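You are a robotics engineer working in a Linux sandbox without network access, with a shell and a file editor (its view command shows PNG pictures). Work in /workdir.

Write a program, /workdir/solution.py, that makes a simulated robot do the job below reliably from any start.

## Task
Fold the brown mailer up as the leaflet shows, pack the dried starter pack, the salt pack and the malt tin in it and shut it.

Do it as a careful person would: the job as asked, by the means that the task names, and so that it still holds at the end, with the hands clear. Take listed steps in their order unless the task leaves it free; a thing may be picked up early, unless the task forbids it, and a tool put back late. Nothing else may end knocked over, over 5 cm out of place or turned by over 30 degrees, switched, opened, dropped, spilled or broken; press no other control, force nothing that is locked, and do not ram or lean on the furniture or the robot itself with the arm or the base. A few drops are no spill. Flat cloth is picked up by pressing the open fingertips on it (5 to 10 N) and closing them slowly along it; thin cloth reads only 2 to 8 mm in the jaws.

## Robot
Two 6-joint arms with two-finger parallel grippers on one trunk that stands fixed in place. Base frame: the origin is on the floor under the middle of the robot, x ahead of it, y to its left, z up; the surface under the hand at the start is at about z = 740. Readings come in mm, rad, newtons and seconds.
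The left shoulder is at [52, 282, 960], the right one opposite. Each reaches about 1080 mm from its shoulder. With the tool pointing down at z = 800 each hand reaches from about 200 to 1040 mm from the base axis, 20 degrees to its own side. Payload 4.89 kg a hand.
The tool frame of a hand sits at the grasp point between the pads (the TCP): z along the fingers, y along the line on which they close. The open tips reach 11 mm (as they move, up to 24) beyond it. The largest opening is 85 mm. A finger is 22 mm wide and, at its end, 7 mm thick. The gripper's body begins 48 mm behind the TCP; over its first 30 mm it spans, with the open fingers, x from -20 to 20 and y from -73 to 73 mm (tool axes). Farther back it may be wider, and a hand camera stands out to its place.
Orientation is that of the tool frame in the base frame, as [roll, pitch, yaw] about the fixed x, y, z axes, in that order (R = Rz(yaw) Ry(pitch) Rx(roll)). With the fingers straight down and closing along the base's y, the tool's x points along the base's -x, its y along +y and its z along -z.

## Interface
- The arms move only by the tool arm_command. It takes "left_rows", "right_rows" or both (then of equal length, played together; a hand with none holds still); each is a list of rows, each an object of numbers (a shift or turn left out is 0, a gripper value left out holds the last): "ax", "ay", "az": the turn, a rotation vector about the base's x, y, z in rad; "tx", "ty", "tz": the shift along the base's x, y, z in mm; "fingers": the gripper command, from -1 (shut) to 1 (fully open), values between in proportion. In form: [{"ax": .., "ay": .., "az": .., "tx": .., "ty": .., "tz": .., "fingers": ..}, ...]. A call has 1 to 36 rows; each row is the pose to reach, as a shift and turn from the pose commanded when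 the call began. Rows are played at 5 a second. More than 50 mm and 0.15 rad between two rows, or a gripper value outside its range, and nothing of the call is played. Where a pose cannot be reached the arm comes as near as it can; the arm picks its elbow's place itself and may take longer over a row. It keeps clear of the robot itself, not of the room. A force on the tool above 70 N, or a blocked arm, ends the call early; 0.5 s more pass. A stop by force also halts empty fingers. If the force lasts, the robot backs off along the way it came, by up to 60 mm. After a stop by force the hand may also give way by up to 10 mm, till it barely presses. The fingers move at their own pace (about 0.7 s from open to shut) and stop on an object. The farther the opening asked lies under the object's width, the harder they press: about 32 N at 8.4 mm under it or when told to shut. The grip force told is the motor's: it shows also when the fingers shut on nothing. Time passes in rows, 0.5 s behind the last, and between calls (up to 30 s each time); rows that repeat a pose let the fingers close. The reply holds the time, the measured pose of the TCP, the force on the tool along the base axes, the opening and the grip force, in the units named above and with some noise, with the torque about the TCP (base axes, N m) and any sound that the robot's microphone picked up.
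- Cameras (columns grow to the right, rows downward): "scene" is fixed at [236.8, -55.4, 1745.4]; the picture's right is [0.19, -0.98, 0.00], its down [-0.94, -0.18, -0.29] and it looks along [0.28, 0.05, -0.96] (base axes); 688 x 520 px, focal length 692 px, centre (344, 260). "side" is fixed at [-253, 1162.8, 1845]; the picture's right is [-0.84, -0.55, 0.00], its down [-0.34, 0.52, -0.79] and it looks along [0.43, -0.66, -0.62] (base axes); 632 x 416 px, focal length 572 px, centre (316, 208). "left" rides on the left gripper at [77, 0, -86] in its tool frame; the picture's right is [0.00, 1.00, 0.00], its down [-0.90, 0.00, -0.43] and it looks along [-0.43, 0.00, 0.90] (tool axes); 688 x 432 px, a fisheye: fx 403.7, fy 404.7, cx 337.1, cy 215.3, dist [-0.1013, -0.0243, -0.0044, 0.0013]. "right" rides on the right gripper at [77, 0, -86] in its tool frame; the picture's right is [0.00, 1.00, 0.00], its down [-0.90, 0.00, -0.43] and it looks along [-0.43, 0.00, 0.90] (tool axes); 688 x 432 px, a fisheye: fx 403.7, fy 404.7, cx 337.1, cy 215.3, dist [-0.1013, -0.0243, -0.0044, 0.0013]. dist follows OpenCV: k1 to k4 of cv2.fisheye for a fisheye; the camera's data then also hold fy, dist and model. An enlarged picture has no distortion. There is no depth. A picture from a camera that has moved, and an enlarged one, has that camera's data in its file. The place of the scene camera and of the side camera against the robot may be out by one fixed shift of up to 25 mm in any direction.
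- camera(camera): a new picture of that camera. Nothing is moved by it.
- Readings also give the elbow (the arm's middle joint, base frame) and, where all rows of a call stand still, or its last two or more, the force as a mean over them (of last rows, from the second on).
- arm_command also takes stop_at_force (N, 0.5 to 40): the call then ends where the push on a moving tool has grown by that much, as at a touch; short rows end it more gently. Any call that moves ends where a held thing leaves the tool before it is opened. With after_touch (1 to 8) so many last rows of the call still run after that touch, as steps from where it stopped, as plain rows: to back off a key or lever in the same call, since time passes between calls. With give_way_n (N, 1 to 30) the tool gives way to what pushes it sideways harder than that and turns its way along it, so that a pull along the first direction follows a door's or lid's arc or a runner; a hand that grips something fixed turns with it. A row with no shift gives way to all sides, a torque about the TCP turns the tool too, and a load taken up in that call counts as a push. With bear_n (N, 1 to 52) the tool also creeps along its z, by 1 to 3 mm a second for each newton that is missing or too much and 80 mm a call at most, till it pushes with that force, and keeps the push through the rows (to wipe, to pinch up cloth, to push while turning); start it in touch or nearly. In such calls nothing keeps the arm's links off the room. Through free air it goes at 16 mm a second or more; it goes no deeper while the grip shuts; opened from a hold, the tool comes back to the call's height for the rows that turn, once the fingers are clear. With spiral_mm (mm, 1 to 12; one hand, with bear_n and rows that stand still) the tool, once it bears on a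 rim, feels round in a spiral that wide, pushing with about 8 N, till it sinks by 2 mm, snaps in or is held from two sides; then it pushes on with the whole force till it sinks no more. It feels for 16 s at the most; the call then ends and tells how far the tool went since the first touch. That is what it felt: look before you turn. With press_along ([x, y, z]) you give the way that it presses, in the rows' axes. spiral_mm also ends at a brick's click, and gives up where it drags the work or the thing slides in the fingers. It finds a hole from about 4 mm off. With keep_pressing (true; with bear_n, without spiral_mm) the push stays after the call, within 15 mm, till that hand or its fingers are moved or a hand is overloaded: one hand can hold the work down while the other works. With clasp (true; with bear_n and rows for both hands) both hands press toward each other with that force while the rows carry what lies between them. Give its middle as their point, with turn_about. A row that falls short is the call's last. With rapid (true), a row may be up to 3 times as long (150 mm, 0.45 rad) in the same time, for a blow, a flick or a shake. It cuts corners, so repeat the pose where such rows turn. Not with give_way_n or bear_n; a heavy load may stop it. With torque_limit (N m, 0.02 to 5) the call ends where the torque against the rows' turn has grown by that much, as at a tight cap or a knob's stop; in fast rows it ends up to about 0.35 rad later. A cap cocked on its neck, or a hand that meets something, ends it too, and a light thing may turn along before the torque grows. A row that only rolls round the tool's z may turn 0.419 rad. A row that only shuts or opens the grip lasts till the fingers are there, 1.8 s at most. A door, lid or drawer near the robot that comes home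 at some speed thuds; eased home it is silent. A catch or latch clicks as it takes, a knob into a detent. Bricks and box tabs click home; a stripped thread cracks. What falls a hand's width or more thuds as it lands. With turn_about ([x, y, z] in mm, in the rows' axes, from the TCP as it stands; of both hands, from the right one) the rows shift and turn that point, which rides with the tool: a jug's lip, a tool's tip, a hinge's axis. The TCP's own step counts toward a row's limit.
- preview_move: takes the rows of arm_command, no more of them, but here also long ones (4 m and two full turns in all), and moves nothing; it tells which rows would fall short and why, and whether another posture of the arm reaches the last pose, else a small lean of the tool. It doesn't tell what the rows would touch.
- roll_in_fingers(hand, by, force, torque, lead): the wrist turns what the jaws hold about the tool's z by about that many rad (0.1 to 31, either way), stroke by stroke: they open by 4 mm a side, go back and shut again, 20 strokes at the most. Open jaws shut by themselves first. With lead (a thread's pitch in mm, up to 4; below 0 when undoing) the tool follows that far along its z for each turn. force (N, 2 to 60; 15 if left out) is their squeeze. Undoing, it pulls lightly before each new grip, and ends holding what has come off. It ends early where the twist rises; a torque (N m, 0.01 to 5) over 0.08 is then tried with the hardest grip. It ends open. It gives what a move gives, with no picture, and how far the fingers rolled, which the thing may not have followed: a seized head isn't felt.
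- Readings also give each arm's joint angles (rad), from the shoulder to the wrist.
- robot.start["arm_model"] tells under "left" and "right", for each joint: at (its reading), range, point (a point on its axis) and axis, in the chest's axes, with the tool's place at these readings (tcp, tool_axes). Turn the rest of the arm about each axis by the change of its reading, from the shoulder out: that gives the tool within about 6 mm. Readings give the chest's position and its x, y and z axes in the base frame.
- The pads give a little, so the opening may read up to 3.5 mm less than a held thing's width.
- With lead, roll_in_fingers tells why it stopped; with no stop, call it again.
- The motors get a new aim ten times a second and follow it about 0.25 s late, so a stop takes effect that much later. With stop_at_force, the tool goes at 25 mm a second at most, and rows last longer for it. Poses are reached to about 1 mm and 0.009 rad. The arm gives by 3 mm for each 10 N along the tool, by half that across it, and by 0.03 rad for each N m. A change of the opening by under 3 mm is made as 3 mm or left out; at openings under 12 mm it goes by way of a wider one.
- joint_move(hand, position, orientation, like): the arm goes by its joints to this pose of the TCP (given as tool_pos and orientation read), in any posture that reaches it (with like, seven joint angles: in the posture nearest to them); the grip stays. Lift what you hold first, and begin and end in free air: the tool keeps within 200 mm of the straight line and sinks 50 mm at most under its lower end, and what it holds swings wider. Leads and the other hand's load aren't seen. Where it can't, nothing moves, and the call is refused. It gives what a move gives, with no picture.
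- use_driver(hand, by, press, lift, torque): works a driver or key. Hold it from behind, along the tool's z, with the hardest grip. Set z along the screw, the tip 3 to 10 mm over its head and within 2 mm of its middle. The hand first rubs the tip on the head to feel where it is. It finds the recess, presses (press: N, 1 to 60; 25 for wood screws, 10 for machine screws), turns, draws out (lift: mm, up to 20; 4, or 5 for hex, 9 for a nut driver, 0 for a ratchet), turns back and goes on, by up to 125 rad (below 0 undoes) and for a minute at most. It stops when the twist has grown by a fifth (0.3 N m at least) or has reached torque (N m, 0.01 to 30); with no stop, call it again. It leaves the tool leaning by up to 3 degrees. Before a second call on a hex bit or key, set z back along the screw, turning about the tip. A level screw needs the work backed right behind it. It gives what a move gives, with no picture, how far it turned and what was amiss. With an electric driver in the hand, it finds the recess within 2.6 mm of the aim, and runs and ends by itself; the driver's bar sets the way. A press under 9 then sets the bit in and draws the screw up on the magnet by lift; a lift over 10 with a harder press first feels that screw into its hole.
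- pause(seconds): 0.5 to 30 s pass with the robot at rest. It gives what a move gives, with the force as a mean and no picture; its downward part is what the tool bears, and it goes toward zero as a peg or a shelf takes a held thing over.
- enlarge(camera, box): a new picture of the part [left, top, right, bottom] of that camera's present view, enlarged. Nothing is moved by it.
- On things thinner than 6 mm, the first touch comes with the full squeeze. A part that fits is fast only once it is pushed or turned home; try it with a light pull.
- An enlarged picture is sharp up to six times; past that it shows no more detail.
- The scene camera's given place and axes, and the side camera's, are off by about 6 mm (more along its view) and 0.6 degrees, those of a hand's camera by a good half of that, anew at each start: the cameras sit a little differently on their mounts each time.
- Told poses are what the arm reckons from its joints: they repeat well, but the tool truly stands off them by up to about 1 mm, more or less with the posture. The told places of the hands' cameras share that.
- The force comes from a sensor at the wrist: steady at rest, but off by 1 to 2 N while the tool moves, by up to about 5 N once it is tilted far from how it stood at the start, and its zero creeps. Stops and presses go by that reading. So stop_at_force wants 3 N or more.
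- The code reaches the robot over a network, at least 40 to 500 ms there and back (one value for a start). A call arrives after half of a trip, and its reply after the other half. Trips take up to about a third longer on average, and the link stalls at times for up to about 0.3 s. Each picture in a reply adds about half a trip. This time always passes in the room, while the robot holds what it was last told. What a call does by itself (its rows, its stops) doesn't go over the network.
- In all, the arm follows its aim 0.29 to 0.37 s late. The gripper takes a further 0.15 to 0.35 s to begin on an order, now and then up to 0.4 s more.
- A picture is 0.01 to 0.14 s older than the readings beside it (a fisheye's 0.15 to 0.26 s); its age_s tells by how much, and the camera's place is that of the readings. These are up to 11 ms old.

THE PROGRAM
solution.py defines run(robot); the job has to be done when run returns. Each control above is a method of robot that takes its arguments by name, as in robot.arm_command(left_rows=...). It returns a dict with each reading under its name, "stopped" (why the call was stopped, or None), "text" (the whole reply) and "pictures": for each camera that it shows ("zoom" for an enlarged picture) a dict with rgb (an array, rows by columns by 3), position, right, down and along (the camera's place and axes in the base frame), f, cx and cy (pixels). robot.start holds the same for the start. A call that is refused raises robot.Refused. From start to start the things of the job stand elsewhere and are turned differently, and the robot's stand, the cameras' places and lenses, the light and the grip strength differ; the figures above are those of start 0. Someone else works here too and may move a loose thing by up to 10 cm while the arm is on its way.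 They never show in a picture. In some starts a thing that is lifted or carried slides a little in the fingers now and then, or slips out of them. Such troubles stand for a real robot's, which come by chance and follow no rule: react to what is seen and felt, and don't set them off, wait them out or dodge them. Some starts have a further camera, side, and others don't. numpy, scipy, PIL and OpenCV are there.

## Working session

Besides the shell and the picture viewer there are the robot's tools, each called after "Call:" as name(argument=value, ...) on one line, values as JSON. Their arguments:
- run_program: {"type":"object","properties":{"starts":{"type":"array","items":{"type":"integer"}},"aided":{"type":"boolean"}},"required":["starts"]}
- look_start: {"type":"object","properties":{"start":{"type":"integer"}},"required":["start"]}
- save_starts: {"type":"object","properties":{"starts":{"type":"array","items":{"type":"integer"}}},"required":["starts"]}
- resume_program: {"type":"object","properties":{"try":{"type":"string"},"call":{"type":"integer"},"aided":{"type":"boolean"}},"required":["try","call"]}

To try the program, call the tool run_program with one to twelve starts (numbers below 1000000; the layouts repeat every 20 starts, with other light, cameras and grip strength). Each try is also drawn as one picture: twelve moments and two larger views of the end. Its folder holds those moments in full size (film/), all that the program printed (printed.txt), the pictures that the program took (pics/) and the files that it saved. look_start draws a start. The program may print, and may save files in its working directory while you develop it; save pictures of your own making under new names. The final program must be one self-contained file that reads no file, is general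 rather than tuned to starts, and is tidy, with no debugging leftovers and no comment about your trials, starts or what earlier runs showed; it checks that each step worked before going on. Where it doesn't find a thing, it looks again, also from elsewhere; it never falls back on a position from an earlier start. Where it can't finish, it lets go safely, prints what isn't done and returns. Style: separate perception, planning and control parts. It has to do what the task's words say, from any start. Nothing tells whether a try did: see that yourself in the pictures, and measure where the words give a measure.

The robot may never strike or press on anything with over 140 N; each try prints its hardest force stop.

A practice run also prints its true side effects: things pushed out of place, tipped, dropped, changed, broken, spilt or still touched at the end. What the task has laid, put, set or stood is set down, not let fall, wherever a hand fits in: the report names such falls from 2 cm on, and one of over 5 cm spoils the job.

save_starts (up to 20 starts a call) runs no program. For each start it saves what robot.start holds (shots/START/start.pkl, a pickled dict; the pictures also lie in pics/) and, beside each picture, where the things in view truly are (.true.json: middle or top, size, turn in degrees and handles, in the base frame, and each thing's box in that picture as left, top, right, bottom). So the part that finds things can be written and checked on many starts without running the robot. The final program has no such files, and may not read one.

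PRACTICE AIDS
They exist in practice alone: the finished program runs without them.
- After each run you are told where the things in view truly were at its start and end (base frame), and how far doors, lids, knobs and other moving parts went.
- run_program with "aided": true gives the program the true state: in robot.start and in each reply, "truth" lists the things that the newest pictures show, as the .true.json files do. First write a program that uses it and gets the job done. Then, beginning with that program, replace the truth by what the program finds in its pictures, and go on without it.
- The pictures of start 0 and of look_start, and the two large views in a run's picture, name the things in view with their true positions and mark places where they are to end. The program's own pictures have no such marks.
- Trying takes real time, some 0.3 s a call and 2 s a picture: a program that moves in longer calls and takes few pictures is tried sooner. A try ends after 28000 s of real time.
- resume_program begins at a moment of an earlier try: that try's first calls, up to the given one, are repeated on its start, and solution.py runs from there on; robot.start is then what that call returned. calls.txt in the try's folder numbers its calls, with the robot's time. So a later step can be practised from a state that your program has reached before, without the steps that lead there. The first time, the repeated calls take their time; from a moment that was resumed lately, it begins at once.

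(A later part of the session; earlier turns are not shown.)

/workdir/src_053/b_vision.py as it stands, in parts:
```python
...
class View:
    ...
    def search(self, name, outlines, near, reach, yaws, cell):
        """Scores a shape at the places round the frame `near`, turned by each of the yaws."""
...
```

```bash
cd /workdir; ls runs/053_start162/pics/*.png | sed 's#.*/##; s/.png//' | tr '\n' ' ' | tail -c 1500; echo; sed -n '262,330p' runs/053_start162/calls.txt | cut -c1-60 | tr '\n' ';'; echo; ls runs/053_start168/pics/*.png | sed 's#.*/##; s/.png//' | tr '\n' ' '| tail -c 900; tail -75 runs/053_start168/calls.txt | cut -c1-60 | tr '\n' ';'
```

```text
_left 000_right 000_scene 000_side 004_scene 008_left 012_left 018_right 022_right 025_scene 026_scene 027_left 028_right 041_zoom 050_zoom 051_right 077_zoom 078_scene 079_left 080_right 094_zoom 110_zoom 111_left 142_zoom 143_left 144_right 145_zoom 146_left 148_right 155_zoom 156_left 161_zoom 162_left 169_zoom 170_left 179_zoom 180_left 185_zoom 186_left 187_right 195_zoom 196_right 203_zoom 204_right 213_zoom 214_right 224_zoom 225_right 229_zoom 230_left 231_right 237_zoom 238_left 247_zoom 248_left 252_zoom 253_left 254_right 261_zoom 262_right 274_zoom 275_left 287_zoom 288_right 299_zoom 300_left 301_right 309_zoom 310_left 311_right 314_right 319_zoom 320_zoom 321_zoom 322_scene 323_left 324_right 327_right 334_zoom 335_zoom 336_zoom 337_scene 338_left 339_right 342_right 346_scene 347_zoom 348_zoom 351_right 354_right 357_right 360_right 364_zoom 365_zoom 366_zoom 367_scene 368_left 369_right 372_right 376_zoom 377_zoom 378_zoom 379_scene 380_left 381_right 384_right 388_scene 389_zoom 390_zoom 393_right 396_right 399_right 402_right 406_zoom 407_zoom 408_zoom 409_scene 410_left 411_right 414_right 418_scene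 419_zoom 420_zoom 423_right 426_right 429_right 432_right 436_zoom 437_zoom 438_zoom 439_scene 440_left 441_right 444_right 448_scene 449_zoom 450_zoom 453_right 456_right 459_right 462_right 466_zoom 467_zoom 468_zoom 469_scene 470_left 471_right 474_right 478_scene 479_zoom 480_zoom 483_right 486_right 489_right 492_right 495_right 499_zoom 500_zoom 501_zoom 
262 544.7 s arm_command;263 545.9 s arm_command;264 546.9 s arm_command;265 547.9 s arm_command;266 549.3 s arm_command;267 552.1 s arm_command;268 552.2 s enlarge;269 552.5 s camera;270 552.7 s camera;271 555.4 s arm_command;272 556.5 s pause;273 556.6 s camera;274 558.2 s arm_command;275 559.2 s arm_command;276 563.5 s arm_command;277 566.8 s arm_command;278 566.9 s enlarge;279 567.3 s enlarge;280 567.7 s enlarge;281 567.9 s camera;282 568.1 s camera;283 568.3 s camera;284 573.4 s arm_command;285 574.6 s pause;286 574.7 s camera;287 578.0 s arm_command;288 579.2 s arm_command;289 581.8 s arm_command;290 583.2 s arm_command;291 584.6 s arm_command;292 589.2 s arm_command;293 589.3 s enlarge;294 589.7 s enlarge;295 590.1 s enlarge;296 590.4 s camera;297 590.6 s camera;298 590.8 s camera;299 596.0 s arm_command;300 597.2 s pause;301 597.3 s camera;302 598.9 s arm_command;303 599.9 s arm_command;304 604.2 s arm_command;305 604.4 s camera;306 604.6 s enlarge;307 604.9 s enlarge;308 610.8 s arm_command;309 611.9 s pause;310 612.0 s camera;311 613.9 s arm_command;312 615.0 s pause;313 615.2 s camera;314 617.3 s arm_command;315 618.4 s pause;316 618.5 s camera;317 620.4 s arm_command;318 621.5 s pause;319 621.7 s camera;320 623.2 s arm_command;321 624.2 s arm_command;322 629.5 s arm_command;323 629.6 s enlarge;324 630.0 s enlarge;325 630.4 s enlarge;326 630.6 s camera;327 630.8 s camera;328 631.0 s camera;329 636.2 s arm_command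;330 637.3 s pause;
161_left 170_zoom 171_left 176_zoom 177_left 178_right 188_zoom 189_right 196_zoom 197_right 206_zoom 207_right 217_zoom 218_right 222_zoom 223_left 224_right 232_zoom 233_left 242_zoom 243_left 249_zoom 253_zoom 254_left 255_right 263_zoom 264_left 273_zoom 274_left 278_zoom 279_left 280_right 287_zoom 288_right 304_zoom 305_left 321_zoom 322_right 333_zoom 334_left 335_right 344_zoom 345_left 346_right 349_right 356_zoom 357_left 370_zoom 371_left 372_right 373_zoom 376_right 383_zoom 384_left 397_zoom 398_left 399_right 400_zoom 404_right 410_zoom 411_left 421_zoom 422_left 423_right 424_zoom 428_scene 429_left 430_right 433_zoom 434_left 435_right 442_zoom 443_left 447_zoom 448_left 456_zoom 457_left 463_zoom 464_left 468_zoom 469_left 470_right 479_zoom 480_right 486_zoom 487_right 491_zoom 492_right 499_zoom 505_zoom 506_right 520_zoom 521_left 522_right 525_zoom 526_zoom 527_zoom 402 855.3 s arm_command;403 858.0 s arm_command;404 863.8 s arm_command;405 866.3 s arm_command;406 867.9 s arm_command;407 871.8 s arm_command;408 872.1 s enlarge;409 872.5 s camera;410 876.4 s arm_command;411 880.1 s arm_command;412 883.9 s pause;413 886.6 s arm_command;414 889.4 s arm_command;415 889.6 s enlarge;416 890.0 s camera;417 892.4 s arm_command;418 893.9 s arm_command;419 895.9 s arm_command;420 896.1 s enlarge;421 896.5 s camera;422 896.9 s camera;423 901.0 s arm_command;424 903.3 s arm_command;425 906.1 s arm_command;426 907.5 s arm_command;427 908.7 s arm_command;428 909.8 s arm_command;429 911.0 s arm_command;430 911.2 s enlarge;431 911.7 s camera;432 915.7 s arm_command;433 919.5 s arm_command;434 923.2 s pause;435 925.9 s arm_command;436 928.7 s arm_command;437 929.0 s enlarge;438 929.4 s camera;439 936.1 s arm_command;440 941.3 s arm_command;441 947.1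 s arm_command;442 947.4 s enlarge;443 947.8 s camera;444 954.1 s arm_command;445 956.9 s arm_command;446 958.9 s arm_command;447 960.2 s arm_command;448 967.5 s arm_command;449 967.8 s enlarge;450 972.4 s arm_command;451 977.3 s arm_command;452 979.5 s arm_command;453 980.6 s arm_command;454 986.1 s arm_command;455 986.4 s enlarge;456 986.8 s camera;457 991.1 s arm_command;458 992.8 s arm_command;459 996.8 s arm_command;460 998.3 s arm_command;461 1001.1 s arm_command;462 1003.9 s arm_command;463 1007.2 s arm_command;464 1018.0 s pause;465 1019.7 s arm_command;466 1023.5 s arm_command;467 1025.5 s arm_command;468 1030.6 s arm_command;469 1030.9 s enlarge;470 1031.3 s camera;471 1031.7 s camera;472 1035.8 s arm_command;473 1041.3 s arm_command;474 1041.6 s enlarge;475 1042.2 s enlarge;476 1042.8 s enlarge;
```

View /workdir/runs/053_start168/film.png

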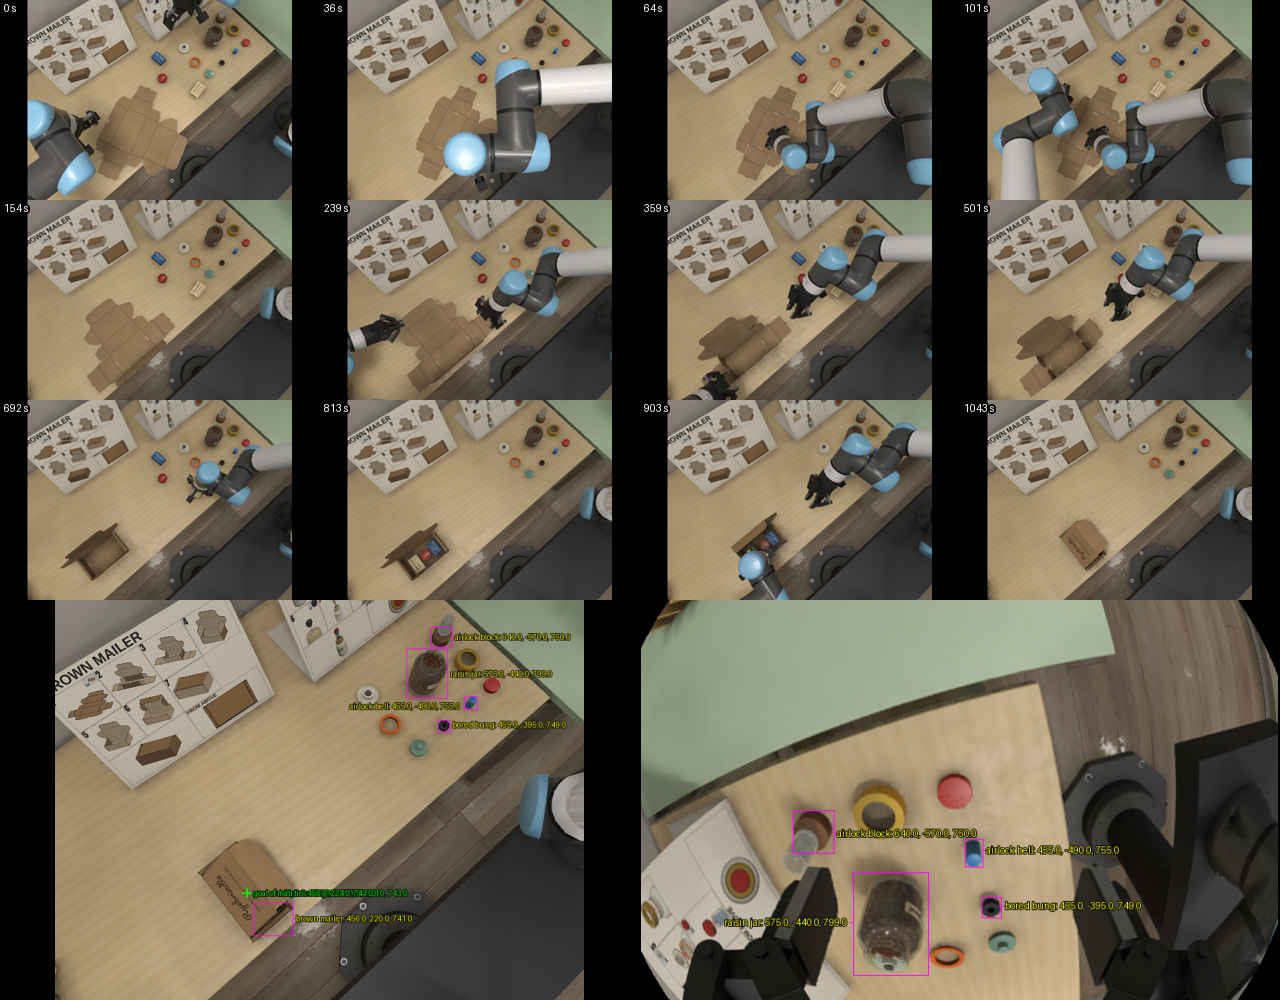

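```bash
cd /workdir && P=runs/053_start168/pics; python3 sheet.py view/a.png 4 0.55 $P/456_zoom.png $P/457_left.png $P/463_zoom.png $P/464_left.png $P/486_zoom.png $P/487_right.png $P/499_zoom.png $P/505_zoom.png $P/506_right.png $P/520_zoom.png $P/521_left.png $P/522_right.png; cat sheet.py | head -12
```

```text
import sys,cv2,numpy as np
def sheet(files,out,cols=3,scale=1.0,labels=None):
    ims=[cv2.imread(f) if isinstance(f,str) else f for f in files]
    ims=[cv2.resize(i,None,fx=scale,fy=scale,interpolation=cv2.INTER_AREA if scale<1 else cv2.INTER_CUBIC) for i in ims]
    h=max(i.shape[0] for i in ims); w=max(i.shape[1] for i in ims)
    rows=(len(ims)+cols-1)//cols
    S=np.zeros((rows*h,cols*w,3),np.uint8)
    for k,i in enumerate(ims):
        r,c=divmod(k,cols); S[r*h:r*h+i.shape[0],c*w:c*w+i.shape[1]]=i
        l=labels[k] if labels else (files[k].split('/')[-1][:-4] if isinstance(files[k],str) else str(k))
        cv2.putText(S,l,(c*w+4,r*h+16),0,0.55,(0,0,0),3);cv2.putText(S,l,(c*w+4,r*h+16),0,0.55,(0,255,255),1)
    cv2.imwrite(out,S)
```

View /workdir/view/a.png

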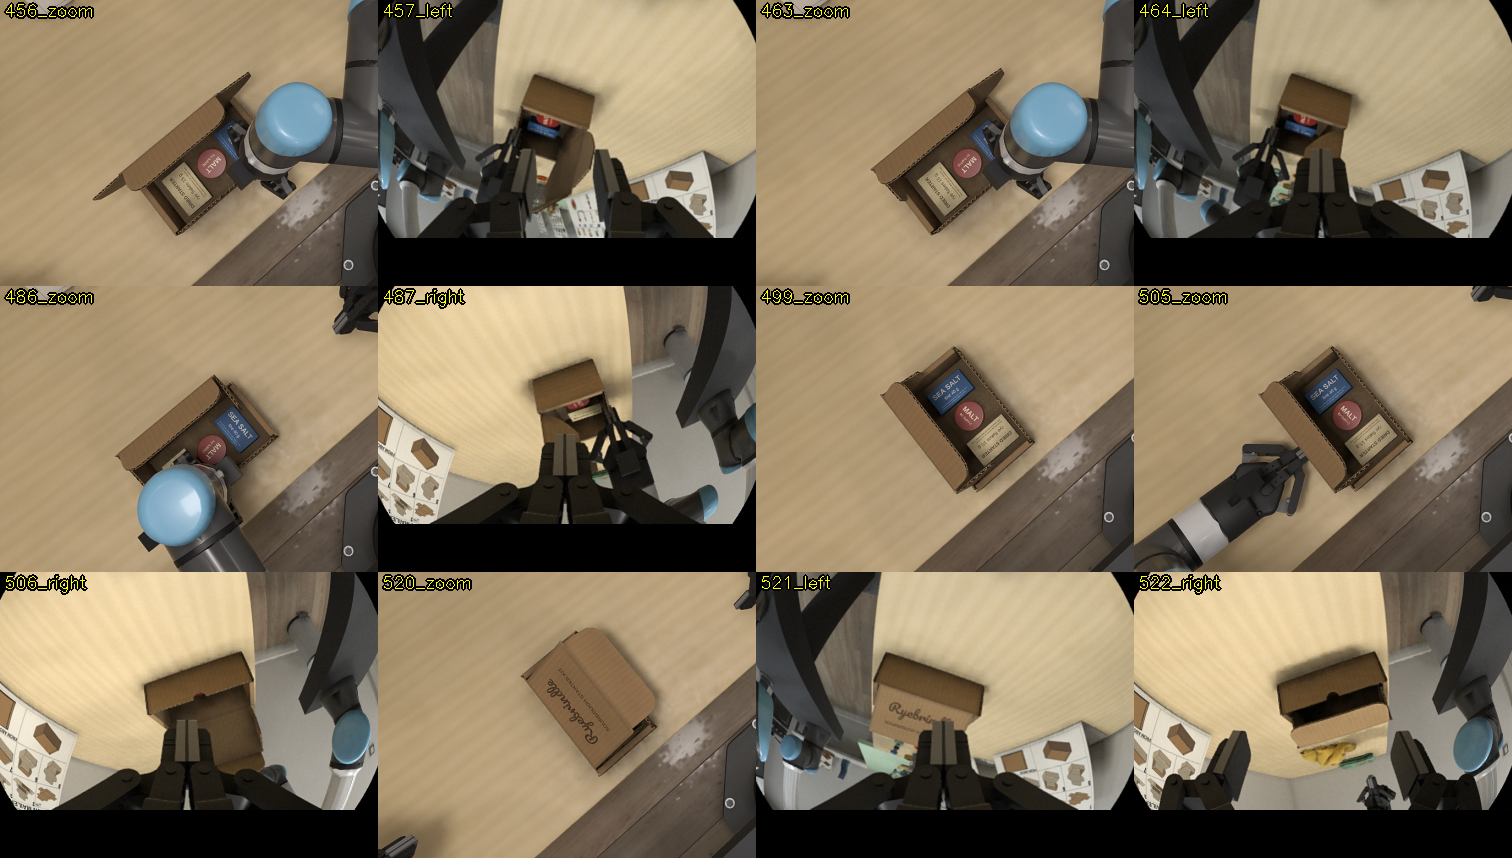

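```bash
cd /workdir && cat > /tmp/tk.py <<'EOF'
import glob,re
for d in sorted(glob.glob('runs/05[02]_start*')):
    L=open(d+'/log.txt').read(); m=re.search(r'^\s*(\d+) t\s*\d+\s+tuck_in',L,re.M)
    if not m: continue
    n=int(m.group(1)); out=[]
    lk=re.findall(r'look \S+ \S+ \S+ L\d+ (err\([^)]*\))',L[:m.start()])[-1]
    for l in open(d+'/all.txt'):
        k=int(l.split()[0])
        if n-5<=k<=n+1:
            g=lambda x:(re.search(r' %s=(\S+)'%x,l) or [0,'?'])[1]
            f=re.search(r"\('r', \[[^]]*\], \[([^]]*)\]",l).group(1).split(',')
            out.append('%s/%s f%d'%(g('lid'),g('tf'),float(f[2])))
    print(d[5:8],d[-3:],lk,' | '.join(out))
EOF
python3 /tmp/tk.py; P=runs/053_start162/pics; python3 sheet.py view/a.png 4 0.55 $P/078_scene.png $P/314_right.png $P/322_scene.png $P/327_right.png $P/342_right.png $P/347_zoom.png $P/348_zoom.png $P/351_right.png $P/354_right.png $P/357_right.png $P/360_right.png $P/372_right.png
```

```text
050 116 err(0.1 0.6 0.1) -1/? f0 | -1/46 f0 | 41/104 f5 | 52/108 f4 | 65/106 f2 | 60/105 f4 | 90/89 f4
050 121 err(-0.3 0.4 -0.0) -1/? f1 | -1/46 f1 | 40/107 f6 | 48/111 f5 | 62/109 f3 | 63/106 f1 | 89/90 f5
050 123 err(-0.4 -0.5 0.1) -1/? f-1 | -1/46 f-1 | 40/107 f4 | 51/110 f3 | 63/108 f1 | 60/105 f2 | 91/89 f3
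050 124 err(-1.1 0.0 0.1) -1/? f-1 | -1/45 f-1 | 41/107 f4 | 51/110 f3 | 63/109 f2 | 59/105 f4 | 90/90 f3
050 125 err(-0.3 -0.4 0.0) -1/? f0 | -1/46 f0 | 42/107 f5 | 53/109 f4 | 67/105 f3 | 67/105 f0 | 92/88 f3
050 126 err(-0.2 -0.2 0.2) -1/? f0 | -1/46 f0 | 39/109 f4 | 48/112 f3 | 63/111 f2 | 60/105 f3 | 90/89 f3
050 127 err(-1.8 -0.1 0.1) -1/? f0 | -1/46 f0 | 41/107 f6 | 51/110 f4 | 65/107 f3 | 60/105 f5 | 91/89 f3
050 129 err(0.3 -0.8 -0.1) -1/? f0 | -1/46 f1 | 41/106 f6 | 48/110 f3 | 62/108 f3 | 60/105 f5 | 90/90 f4
050 132 err(-0.3 0.0 0.2) -1/? f0 | -1/45 f1 | 41/107 f5 | 50/110 f2 | 64/108 f2 | 60/105 f4 | 92/88 f3
050 133 err(-0.3 -1.0 0.2) -1/? f0 | -1/45 f0 | 40/106 f4 | 50/109 f3 | 64/106 f2 | 63/106 f3 | 92/88 f3
050 137 err(-0.2 -1.9 -0.0) -1/? f0 | -1/45 f0 | 41/106 f5 | 52/108 f4 | 66/105 f2 | 65/105 f0 | 91/88 f3
050 138 err(-1.3 -0.0 0.2) -1/? f0 | -1/48 f0 | 40/108 f4 | 48/111 f3 | 63/110 f2 | 59/105 f4 | 90/90 f3
052 140 err(-0.7 0.2 0.2) -1/? f0 | -1/46 f0 | 42/108 f5 | 53/111 f4 | 66/107 f3 | 60/105 f5 | 91/89 f4
052 146 err(0.7 -2.6 -0.0) 51/105 f3 | 57/106 f14 | 48/110 f3 | 51/115 f5 | 65/114 f3 | 63/106 f1 | 91/88 f3
052 147 err(-0.3 -0.9 -0.1) -1/? f0 | -1/46 f0 | 40/105 f4 | 49/109 f4 | 64/108 f3 | 61/105 f4 | 91/89 f3
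052 148 err(0.2 0.1 0.1) -1/? f1 | -1/45 f0 | 40/107 f5 | 47/112 f4 | 62/110 f2 | 59/105 f3 | 89/90 f4
052 149 err(-1.2 0.2 -0.2) -1/? f0 | -1/46 f0 | 40/108 f5 | 48/111 f3 | 60/114 f3 | 58/105 f4 | 90/90 f3
052 150 err(0.0 -0.9 0.3) -1/? f0 | -1/45 f0 | 41/105 f5 | 51/107 f4 | 64/106 f2 | 63/106 f1 | 89/90 f3
052 151 err(-1.6 -2.1 0.1) 51/105 f4 | 57/105 f13 | 50/113 f5 | 64/113 f2 | 64/113 f3 | 62/105 f4 | 91/88 f4
052 152 err(-0.7 -0.6 0.1) -1/? f0 | -1/45 f1 | 40/106 f5 | 51/109 f4 | 63/107 f4 | 60/105 f5 | 91/88 f4
052 153 err(-0.6 -0.4 0.3) -1/? f0 | -1/46 f0 | 40/106 f5 | 52/109 f2 | 65/106 f1 | 60/105 f3 | 91/89 f2
052 154 err(-0.9 0.4 -0.1) -1/? f-1 | -1/46 f-1 | 40/108 f4 | 51/111 f3 | 63/108 f2 | 63/106 f0 | 90/90 f2
052 157 err(0.2 -0.1 0.3) -1/? f0 | -1/45 f0 | 41/106 f5 | 51/109 f4 | 66/105 f2 | 62/105 f2 | 90/90 f2
052 295 err(0.0 0.5 0.2) -1/? f0 | -1/46 f1 | 41/106 f5 | 51/111 f5 | 66/108 f3 | 64/105 f0 | 90/90 f4
```

View /workdir/view/a.png

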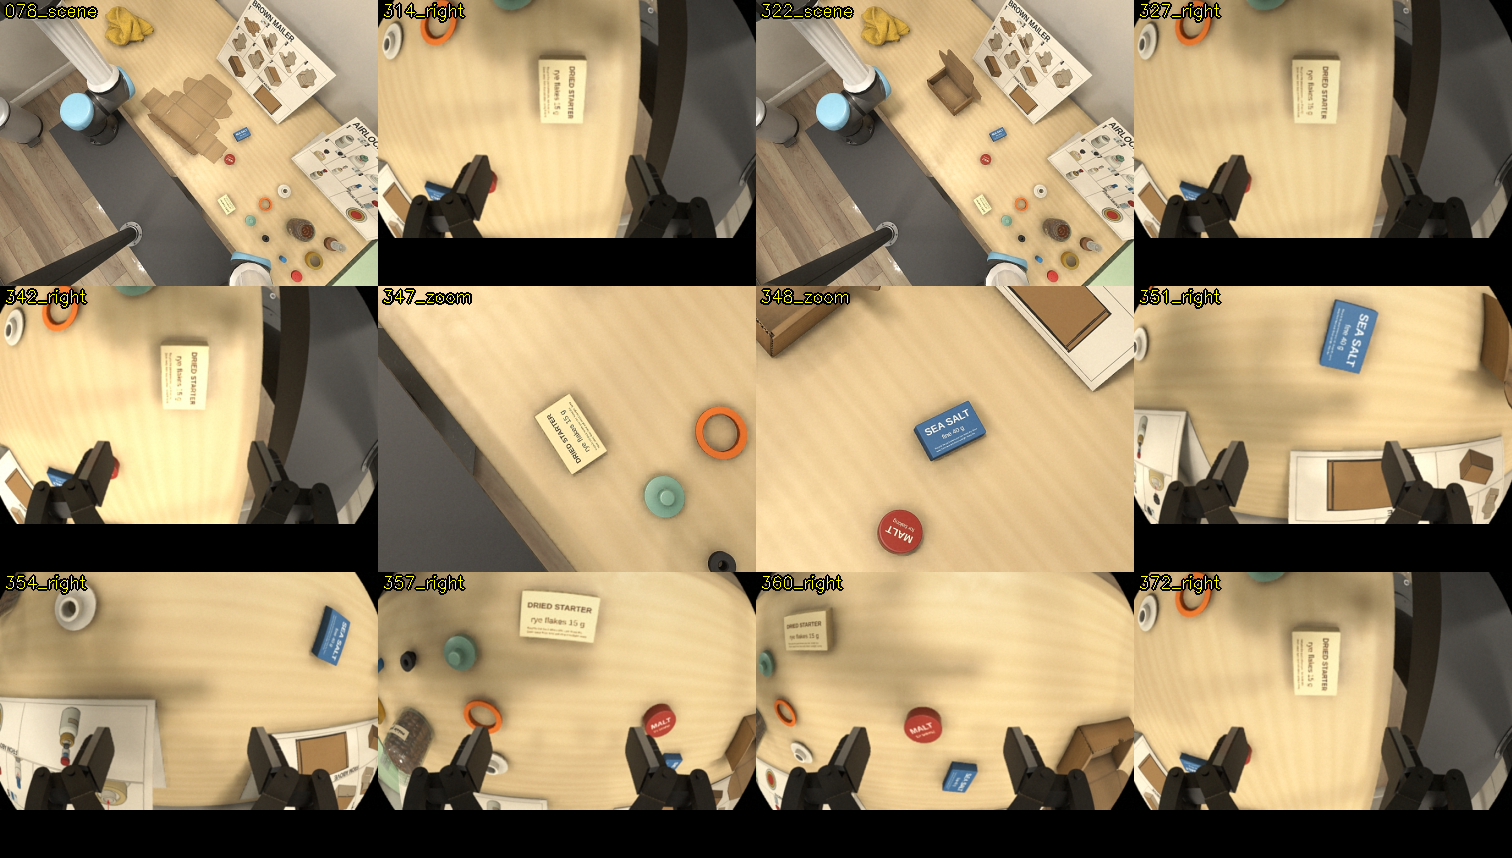

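```bash
cd /workdir; cat src/b_vision.py
```

```text
# ======================================================================================
# Perception: colours, outlines and the estimate of where things are
# ======================================================================================

TABLE, ROBOT_FRONT = 740.0, 160.0
CAMERAS = ("scene", "left", "right")


def ramp(values, zero, one):
    return np.clip((values - zero) / (one - zero), 0, 1)


def plane_grid(centre, half, cell, z):
    """Points of a level plane round `centre`, x growing with the first index and y with the second."""
    x, y = (c + cell * np.arange(-int(h / cell), int(h / cell) + 1) for c, h in zip(centre, np.broadcast_to(half, 2)))
    return np.stack(np.broadcast_arrays(x[:, None], y[None, :], z), -1)


def paint(outlines, shape):
    """A mask of the filled outlines, which are given as (column, row) points."""
    mask = np.zeros(shape, np.uint8)
    for outline in outlines:
        cv2.fillPoly(mask, [np.round(np.clip(outline, -2e4, 2e4) * 16).astype(np.int32)], 1, shift=4)
    return mask


def sample(image, pixels):
    """The image's values at these (column, row) points; zero outside it."""
    return ndimage.map_coordinates(image, [pixels[..., 1], pixels[..., 0]], order=1)


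class View:
    """A picture, with its colours told apart from those of the table's wood."""

    def __init__(self, camera, picture, tracker):
        self.camera, self.picture, self.error = camera, picture, tracker.error(camera)
        self.told = Frame(picture["position"], np.column_stack([picture[k] for k in ("right", "down", "along")]))
        self.shape = picture["rgb"].shape[:2]
        smooth = cv2.GaussianBlur(picture["rgb"].astype(np.float32), (0, 0), 0.9)
        red, green, blue = np.moveaxis(np.log(smooth + 6), -1, 0)
        mailer = paint([self.project(each) for each in tracker.outlines()], self.shape) > 0
        self.red, self.yellow, self.light = self._against_table(red - green, green - blue, green, smooth[..., 0] > 248, mailer)
        self.table = ramp(self.red, 0.036, 0.018) * (self.red > -0.04) * (np.abs(self.yellow) < 0.1) * (self.light > -1.1)
        self.card = ramp(self.red, 0.018, 0.036) * (self.red < 0.3) * (np.abs(self.yellow - 0.14) < 0.2) * (self.light > -1.7)

    def _against_table(self, red, yellow, light, glaring, mailer):
        """The wood's hue drifts with its brightness; this follows that drift and takes it out."""
        def colours(pixels):
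            pixels = pixels[self.holds(pixels) & (sample((glaring | mailer) * 1.0, pixels) == 0)]
            return np.column_stack([sample(each, pixels) for each in (red, yellow, light)])

        values = colours(self.project(plane_grid((480, 100), (260, 700), 7, TABLE).reshape(-1, 3)))
        if len(values) < 100:
            return red - 9, yellow - 9, light - 9
        some = values[::len(values) // 500 + 1]
        alike = np.exp(-np.sum(((some[:, None] - some) / (0.02, 0.04, 0.15)) ** 2, -1))
        usual = some[np.argmax(alike.sum(1) * np.exp(3 * some[:, 2]) * ramp(some[:, 1], 0.08, 0.18))]
        # A fisheye's dim rim would pass for shadow, so shadows are judged from the middle of its picture.
        shaded = values if self.camera == "scene" else colours(np.mgrid[180:510:3, 20:300:3].reshape(2, -1).T)
        curve = {0: usual}
        for step in [*range(1, 12), *range(-1, -22, -1)]:
            guess = curve[step - np.sign(step)] * (1, 1, 0) + (0, 0, usual[2] + 0.05 * step)
            some = values if step > -4 else shaded
            near = some[np.all(np.abs(some - guess) < (0.02, 0.05, 0.025), axis=1)]
            curve[step] = np.r_[np.median(near[:, :2], axis=0), guess[2]] if len(near) > 25 else guess
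            curve[step][0] = np.clip(curve[step][0], usual[0] - 0.012, usual[0] + 0.04)
        reds, yellows, lights = np.array([curve[step] for step in sorted(curve)]).T
        red, yellow = red - np.interp(light, lights, reds), yellow - np.interp(light, lights, yellows)
        return np.where(glaring, np.maximum(red, 0), red), yellow, light - usual[2]

    def pose(self, error=None):
        """Where the camera truly is; the error of a hand's camera rides with it."""
        error = self.error if error is None else error
        mount = np.eye(3) if self.camera == "scene" else self.told.axes
        spin = Rotation.from_rotvec(mount @ np.radians(error[3:])).as_matrix()
        return Frame(self.told.origin + mount @ error[:3], spin @ self.told.axes)

    def project(self, points, error=None):
        local, lens = self.pose(error).local(points), self.picture
        if lens.get("model") == "fisheye":
            radius = np.hypot(local[..., 0], local[..., 1]) + 1e-9
            angle = np.minimum(np.arctan2(radius, local[..., 2]), 1.25)
            scale = angle * np.polyval([*lens["dist"][::-1], 1], angle ** 2) / radius
        else:
            scale = 1 / np.maximum(local[..., 2], 1)
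        return local[..., :2] * scale[..., None] * (lens["f"], lens.get("fy", lens["f"])) + (lens["cx"], lens["cy"]) - 0.5

    def holds(self, pixels):
        return np.all((pixels > 3) & (pixels < np.array(self.shape[::-1]) - 4), axis=-1)

    def evidence(self, name):
        """For each pixel: 1 where it looks like this thing, -1 where like its ground, 0 where like neither."""
        if name == "mailer":
            return self.card - self.table
        if name == "malt tin":
            thing = (self.red > 0.33) & (self.yellow < 0.12) & (self.light > -2.2)
        elif name == "salt pack":
            thing = (self.red < -0.17) & (self.yellow < -0.33) & (self.light > -2.0)
        else:
            thing = ramp(self.red, -0.008, -0.022) * (self.red > -0.13) * (np.abs(self.yellow) < 0.1) * (self.light > -0.9)
        return thing - (self.table + self.card) * (1 - thing)

    def search(self, name, outlines, near, reach, yaws, cell):
        """Scores a shape at the places round the frame `near`, turned by each of the yaws."""
        eye, level = self.pose().origin, near.origin[2] + outlines[-1][0, 2]

        def shadow(yaw):
            shapes = [(near * Frame.level(0, 0, 0, yaw)).world(each) for each in outlines]
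            return [(eye + (p - eye) * ((level - eye[2]) / (p[:, 2:] - eye[2])) - near.origin)[:, 1::-1] / cell for p in shapes]

        shadows = [shadow(yaw) for yaw in yaws]
        half = int(max(np.abs(np.vstack(each)).max() for each in shadows)) + 8
        spots = plane_grid(near.origin[:2], np.asarray(reach) + half * cell + 0.01, cell, level)
        flat = sample(self.evidence(name), self.project(spots)).astype(np.float32)
        scores = []
        for each in shadows:
            inside = paint([outline + half for outline in each], (2 * half + 1,) * 2)
            rim = cv2.dilate(inside, np.ones((13, 13), np.uint8)) - inside
            pattern = (0.6 * inside / inside.sum() - 0.4 * rim / rim.sum()).astype(np.float32)
            scores.append(cv2.matchTemplate(flat, pattern, cv2.TM_CCORR))
        return Matches(np.array(scores), near, yaws, cell)


class Matches:
    """The scores of a search, by yaw and place."""

    def __init__(self, scores, near, yaws, cell):
        self.scores, self.near, self.yaws, self.cell = scores, near, yaws, cell
        self.middle = np.array(scores.shape) // 2

    def best(self):
        """The frame that fits best and its score. The next call gives the best one elsewhere."""
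        k, i, j = np.unravel_index(np.argmax(self.scores), self.scores.shape)
        score, far = float(self.scores[k, i, j]), int(40 / self.cell)
        self.scores[:, max(i - far, 0):i + far, max(j - far, 0):j + far] = -1
        shift = vec(i - self.middle[1], j - self.middle[2], 0) * self.cell
        return (self.near * Frame.level(0, 0, 0, self.yaws[k])).moved(shift), score

    def unmoved(self):
        """The best score close to the frame round which was searched."""
        return float(self.scores[tuple(slice(m - 1, m + 2) for m in self.middle)].max())


class Tracker:
    """A Kalman estimate of the mailer's pose and creases together with how each camera truly sits.

    It is measured by the edges at which the card stands out against the table."""

    POSE, ANGLES, SHAPE = slice(0, 6), slice(6, 6 + len(CREASES)), 6 + len(CREASES)
    ENDS = np.cumsum([len(face) for name in PANELS for face in FLAT_FACES[name]])

    def __init__(self):
        self.state = np.zeros(self.SHAPE + 6 * len(CAMERAS))
        spread = [0] * self.SHAPE + [16] * 3 + [0.6] * 3 + ([3] * 3 + [0.35] * 3) * 2
        self.covariance = np.diag(np.square(spread))
        self.locked = set()

    @property
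    def frame(self):
        return Frame.level(*self.state[:2], TABLE, self.state[5])

    def angle(self, crease):
        return self.state[6 + CREASES.index(crease)]

    def error(self, camera, state=None):
        first = self.SHAPE + 6 * CAMERAS.index(camera)
        return (self.state if state is None else state)[first:first + 6]

    def outlines(self, state=None):
        state = self.state if state is None else state
        pose = Frame(state[:3] + UP * TABLE, turn(UP, state[5]) @ Rotation.from_euler("xy", state[3:5], degrees=True).as_matrix())
        return [pose.world(face) for face in mailer_faces(state[self.ANGLES])]

    def _reset(self, index, value, spread):
        self.state[index] = value
        self.covariance[index, :] = self.covariance[:, index] = 0
        self.covariance[index, index] = spread ** 2

    def put(self, frame, spread=5.0):
        """Starts anew from a rough place of the mailer."""
        for index, pair in enumerate(zip((*frame.origin[:2], 0, 0, 0, frame.yaw), (spread, spread, 0.4, 0.25, 0.25, spread / 3))):
            self._reset(index, *pair)
        for crease in CREASES:
            self.expect(crease, self.angle(crease), 1.5 if abs(self.angle(crease)) < 20 or crease in self.locked else 5.0)

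    def expect(self, crease, angle, spread):
        self._reset(6 + CREASES.index(crease), angle, spread)

    def agreement(self, views, state):
        """How much more card than table lies inside the mailer's outline, in square millimetres."""
        outlines, total = self.outlines(state), 0.0
        for view in views:
            mask = paint([view.project(each) for each in outlines], view.shape)
            pixel = np.linalg.norm(view.told.origin - self.frame.origin) / view.picture["f"]
            total += np.sum(view.evidence("mailer")[mask > 0]) * pixel ** 2
        return total

    def scan(self, views, crease):
        """Finds the angle of one crease from afar; where the pictures don't tell, the expected one stays."""
        index, expected = 6 + CREASES.index(crease), self.angle(crease)
        angles = np.r_[expected, np.arange(0, 101, 7)]
        states = np.tile(self.state, (len(angles), 1))
        states[:, index] = angles
        scores = [self.agreement(views, state) - 6 * abs(state[index] - expected) for state in states]
        self.expect(crease, angles[int(np.argmax(scores))], 5.0)

    def _edges(self, view, state, narrowing):
        """Outline points that lie on the silhouette: how far off the seen edge is, and how the state moves them."""
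        place = lambda points, at: view.project(points, self.error(view.camera, at))
        outlines = self.outlines(state)
        drawn = [place(each, state) for each in outlines]
        mask = paint([each * 3 + 1 for each in drawn], (view.shape[0] * 3, view.shape[1] * 3))
        pixels = np.vstack(drawn)
        normals = np.vstack([np.roll(each, -1, 0) - np.roll(each, 1, 0) for each in drawn])[:, ::-1] * (1, -1)
        normals /= np.linalg.norm(normals, axis=1, keepdims=True) + 1e-9
        clear = lambda side: sum(sample(mask, (pixels + side * far * normals) * 3 + 1) for far in (0.7, 3, 6)) == 0
        outward = clear(1).astype(int) - clear(-1)
        chosen = np.flatnonzero((outward != 0) & view.holds(pixels))
        pixels, normals = pixels[chosen], normals[chosen] * outward[chosen, None]
        points = np.vstack(outlines)[chosen]
        rates = np.zeros((len(chosen), len(state)))
        for index in range(len(state)):
            nudged = state + 0.05 * (np.arange(len(state)) == index)
            moved = np.vstack(self.outlines(nudged))[chosen] if index < self.SHAPE else points
            rates[:, index] = np.sum((place(moved, nudged) - pixels) * normals, 1) / 0.05
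        span = np.clip(3 * narrowing * np.sqrt(np.sum(rates @ self.covariance * rates, 1)), 3, 40)

        offsets, evidence = np.arange(-44, 44.1, 0.5), view.evidence("mailer")
        across = pixels[:, None] + normals[:, None] * offsets[:, None]
        profile = np.mean([sample(evidence, across + (normals[:, ::-1] * (side, -side))[:, None]) for side in (-1.5, 0, 1.5)], 0)
        inner = ndimage.correlate1d(profile, np.r_[np.linspace(1, 2, 7), np.zeros(8)] / 10.5)
        outer = ndimage.correlate1d(profile, np.r_[np.zeros(8), np.linspace(2, 1, 7)] / 10.5)
        strength = (inner - outer) * (inner > 0.4) * (outer < -0.4) * (np.abs(offsets) <= span[:, None])
        best = np.argmax(strength * (1 - 0.3 * (offsets / span[:, None]) ** 2), 1)
        seen = strength[np.arange(len(best)), best] > 0
        scale = view.picture["f"] / np.linalg.norm(points - view.told.origin, axis=1)
        weights = seen / (2 * scale + 2) ** 2 / (1 + (offsets[best] / np.maximum(span / 3, 1.2)) ** 2)
        return rates, offsets[best], weights, seen

    def update(self, views):
        """Fits the estimate to these pictures; returns the length of edge (mm) that bears it out."""
        self.covariance[self.SHAPE:, self.SHAPE:] += np.diag(np.square([0.1] * 3 + [0.01] * 3 + ([0.35] * 3 + [0.04] * 3) * 2))
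        known, state = np.linalg.inv(self.covariance), self.state.copy()
        for narrowing in (1, 0.8, 0.6, 0.4, 0.25, 0.15, 0.1, 0.05):
            rates, offsets, weights, seen = (np.concatenate(each) for each in zip(*[self._edges(view, state, narrowing) for view in views]))
            information = known + rates.T * weights @ rates
            state += np.linalg.solve(information, rates.T @ (weights * offsets) + known @ (self.state - state))
        length = 5.0 * np.sum(seen & (np.abs(offsets) < 2))
        if length < 400:
            raise Trouble("the mailer is not where it was expected")
        self.state[:], self.covariance = state, np.linalg.inv(information)
        return length


class TableMap:
    """Where the table is free, where its near edge runs and where the leaflet bars the way."""

    CELL = 8.0
    SPOTS = plane_grid((520, 150), (440, 650), CELL, TABLE)

    def __init__(self, views, mailer, things):
        x, y = self.SPOTS[..., 0], self.SPOTS[..., 1]
        seen = lambda mask: np.max([sample(mask(view), view.project(self.SPOTS)) for view in views], 0) > 0.5
        cover = lambda outlines: paint([self.cells(each) for each in outlines], x.shape) > 0
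        own = ndimage.binary_dilation(cover(mailer), iterations=2)
        self.edge = self._near_edge(seen(lambda view: view.table * (view.light > -0.35)) | own)
        free = ndimage.median_filter(seen(lambda view: view.table) | own | (x < self.edge + 12), 3)
        free &= ~cover(things) & (x > ROBOT_FRONT)
        self.clearance = self.CELL * (ndimage.distance_transform_edt(free) - ndimage.distance_transform_edt(~free)).astype(np.float32)
        broad = ndimage.binary_opening(ndimage.binary_closing(~free, iterations=3), np.ones((5, 15)))
        self.back = x[broad & (np.abs(y - 200) < 170) & (x > self.edge + 250)].min(initial=x.max())

    def cells(self, points):
        """The (column, row) of these points in the map."""
        return (np.asarray(points) - self.SPOTS[0, 0])[..., 1::-1] / self.CELL

    def _near_edge(self, table):
        """For each cell, the x of the straight line at which the table begins."""
        x, y = self.SPOTS[..., 0], self.SPOTS[..., 1]
        lines = [first + slope * y for first in np.arange(120, 480, 4) for slope in np.arange(-0.04, 0.05, 0.02)]
        return max(lines, key=lambda line: np.sum(table * ((np.abs(x - line - 20) < 20) * 1.0 - (np.abs(x - line + 20) < 20))))


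class Eyes:
    """Takes the pictures and finds the mailer and the things in them."""

    def __init__(self, robot):
        self.robot, self.tracker = robot, Tracker()
        self.scene = None

    def view(self, camera):
        view = View(camera, self.robot.camera(camera=camera)["pictures"][camera], self.tracker)
        if camera == "scene":
            self.scene = view
        return view

    def zoom(self, point, width):
        """An enlarged scene picture, so many millimetres wide, round a point."""
        size = np.array(self.scene.shape[::-1])
        box = size * min(1, width * self.scene.picture["f"] / np.linalg.norm(point - self.scene.told.origin) / size[0])
        corner = np.clip(self.scene.project(point) - box / 2, 0, size - box)
        picture = self.robot.enlarge(camera="scene", box=[int(each) for each in (*corner, *(corner + box))])["pictures"]["zoom"]
        return View("scene", picture, self.tracker)

    def _match_mailer(self, view, near, reach, span):
        outlines = mailer_faces(self.tracker.state[Tracker.ANGLES])[::2]
        return view.search("mailer", outlines[::-1], near, reach, np.arange(-span, span + 1, 3.0), 4)

    def seek_mailer(self):
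        """The mailer's rough place, anywhere on the table."""
        for camera in ("scene", "left"):
            frame, score = self._match_mailer(self.view(camera), Frame.level(470, 200, TABLE, 0), (320, 450), 180).best()
            if score > 0.4:
                return frame
        raise Trouble("the mailer was not found")

    def gauge_hand(self, hand, rough, first):
        """Learns from a picture of the flat blank how this hand's camera sits."""
        if first:
            self.tracker.put(rough)
        view = self.view(hand)
        if first:
            self.tracker.put(self._match_mailer(view, rough, 70, 6).best()[0])
        self.tracker.update([view])

    def gauge_scene(self, rough):
        """Learns how the scene camera sits, in whose newest picture the blank seemed to lie at `rough`."""
        self.tracker.error("scene")[:2] += (self.tracker.frame.origin - rough.origin)[:2]
        self.tracker.update([self.scene])

    def measure_mailer(self, expected, cameras, creases):
        """The mailer's exact place. The creases named may stand at any angle, the others about as before."""
        views = [self.zoom(expected.world((0, 40, 40)), 600)] + [self.view(camera) for camera in cameras]
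        before = {crease: self.tracker.angle(crease) for crease in creases}

        def settle(frame):
            self.tracker.put(frame)
            for crease, angle in before.items():
                self.tracker.expect(crease, angle, 5.0)
            for crease in creases:
                self.tracker.scan(views, crease)

        settle(expected)
        matches = self._match_mailer(views[0], expected, 130, 45)
        unmoved, (elsewhere, score) = matches.unmoved(), matches.best()
        if score > max(unmoved + 0.06, 0.3):
            settle(elsewhere)
            self.tracker.update(views)
            settle(self.tracker.frame)
        self.tracker.update(views)
        return self.tracker.frame

    def match_thing(self, view, name, near, reach, cell):
        outlines = [thing_outline(name, z) for z in np.linspace(0, THING_HEIGHT, 4)]
        return view.search(name, outlines, near, reach, np.arange(-90, 90, 2.0 * cell) if THINGS[name][1] else [0], cell)

    def seek_thing(self, name):
        """Likely places of a thing anywhere in the newest scene picture, the likeliest first."""
        matches = self.match_thing(self.scene, name, Frame.level(480, 50, TABLE, -90), (320, 500), 2.5)
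        places = [matches.best() for _ in range(3)]
        return [frame for frame, score in places if score > max(0.3, places[0][1] - 0.25)]

    def measure_thing(self, name, near, camera):
        """The thing's exact place as this camera sees it, or None."""
        view = self.zoom(near.origin, 420) if camera == "scene" else self.view(camera)
        rough = self.match_thing(view, name, near, 130, 2.5).best()[0]
        frame, score = self.match_thing(view, name, rough, 10, 1.0).best()
        return frame if score > 0.45 else None

    def sees_inside(self, name, box):
        """Whether the thing lies in the box."""
        view = self.zoom(box.world((0, 0, 30)), 320)
        frame, score = self.match_thing(view, name, box.moved(UP * CARD), 80, 2.0).best()
        return score > 0.3 and bool(np.all(np.abs(box.local(frame.origin)[:2]) < (72, 38)))
```

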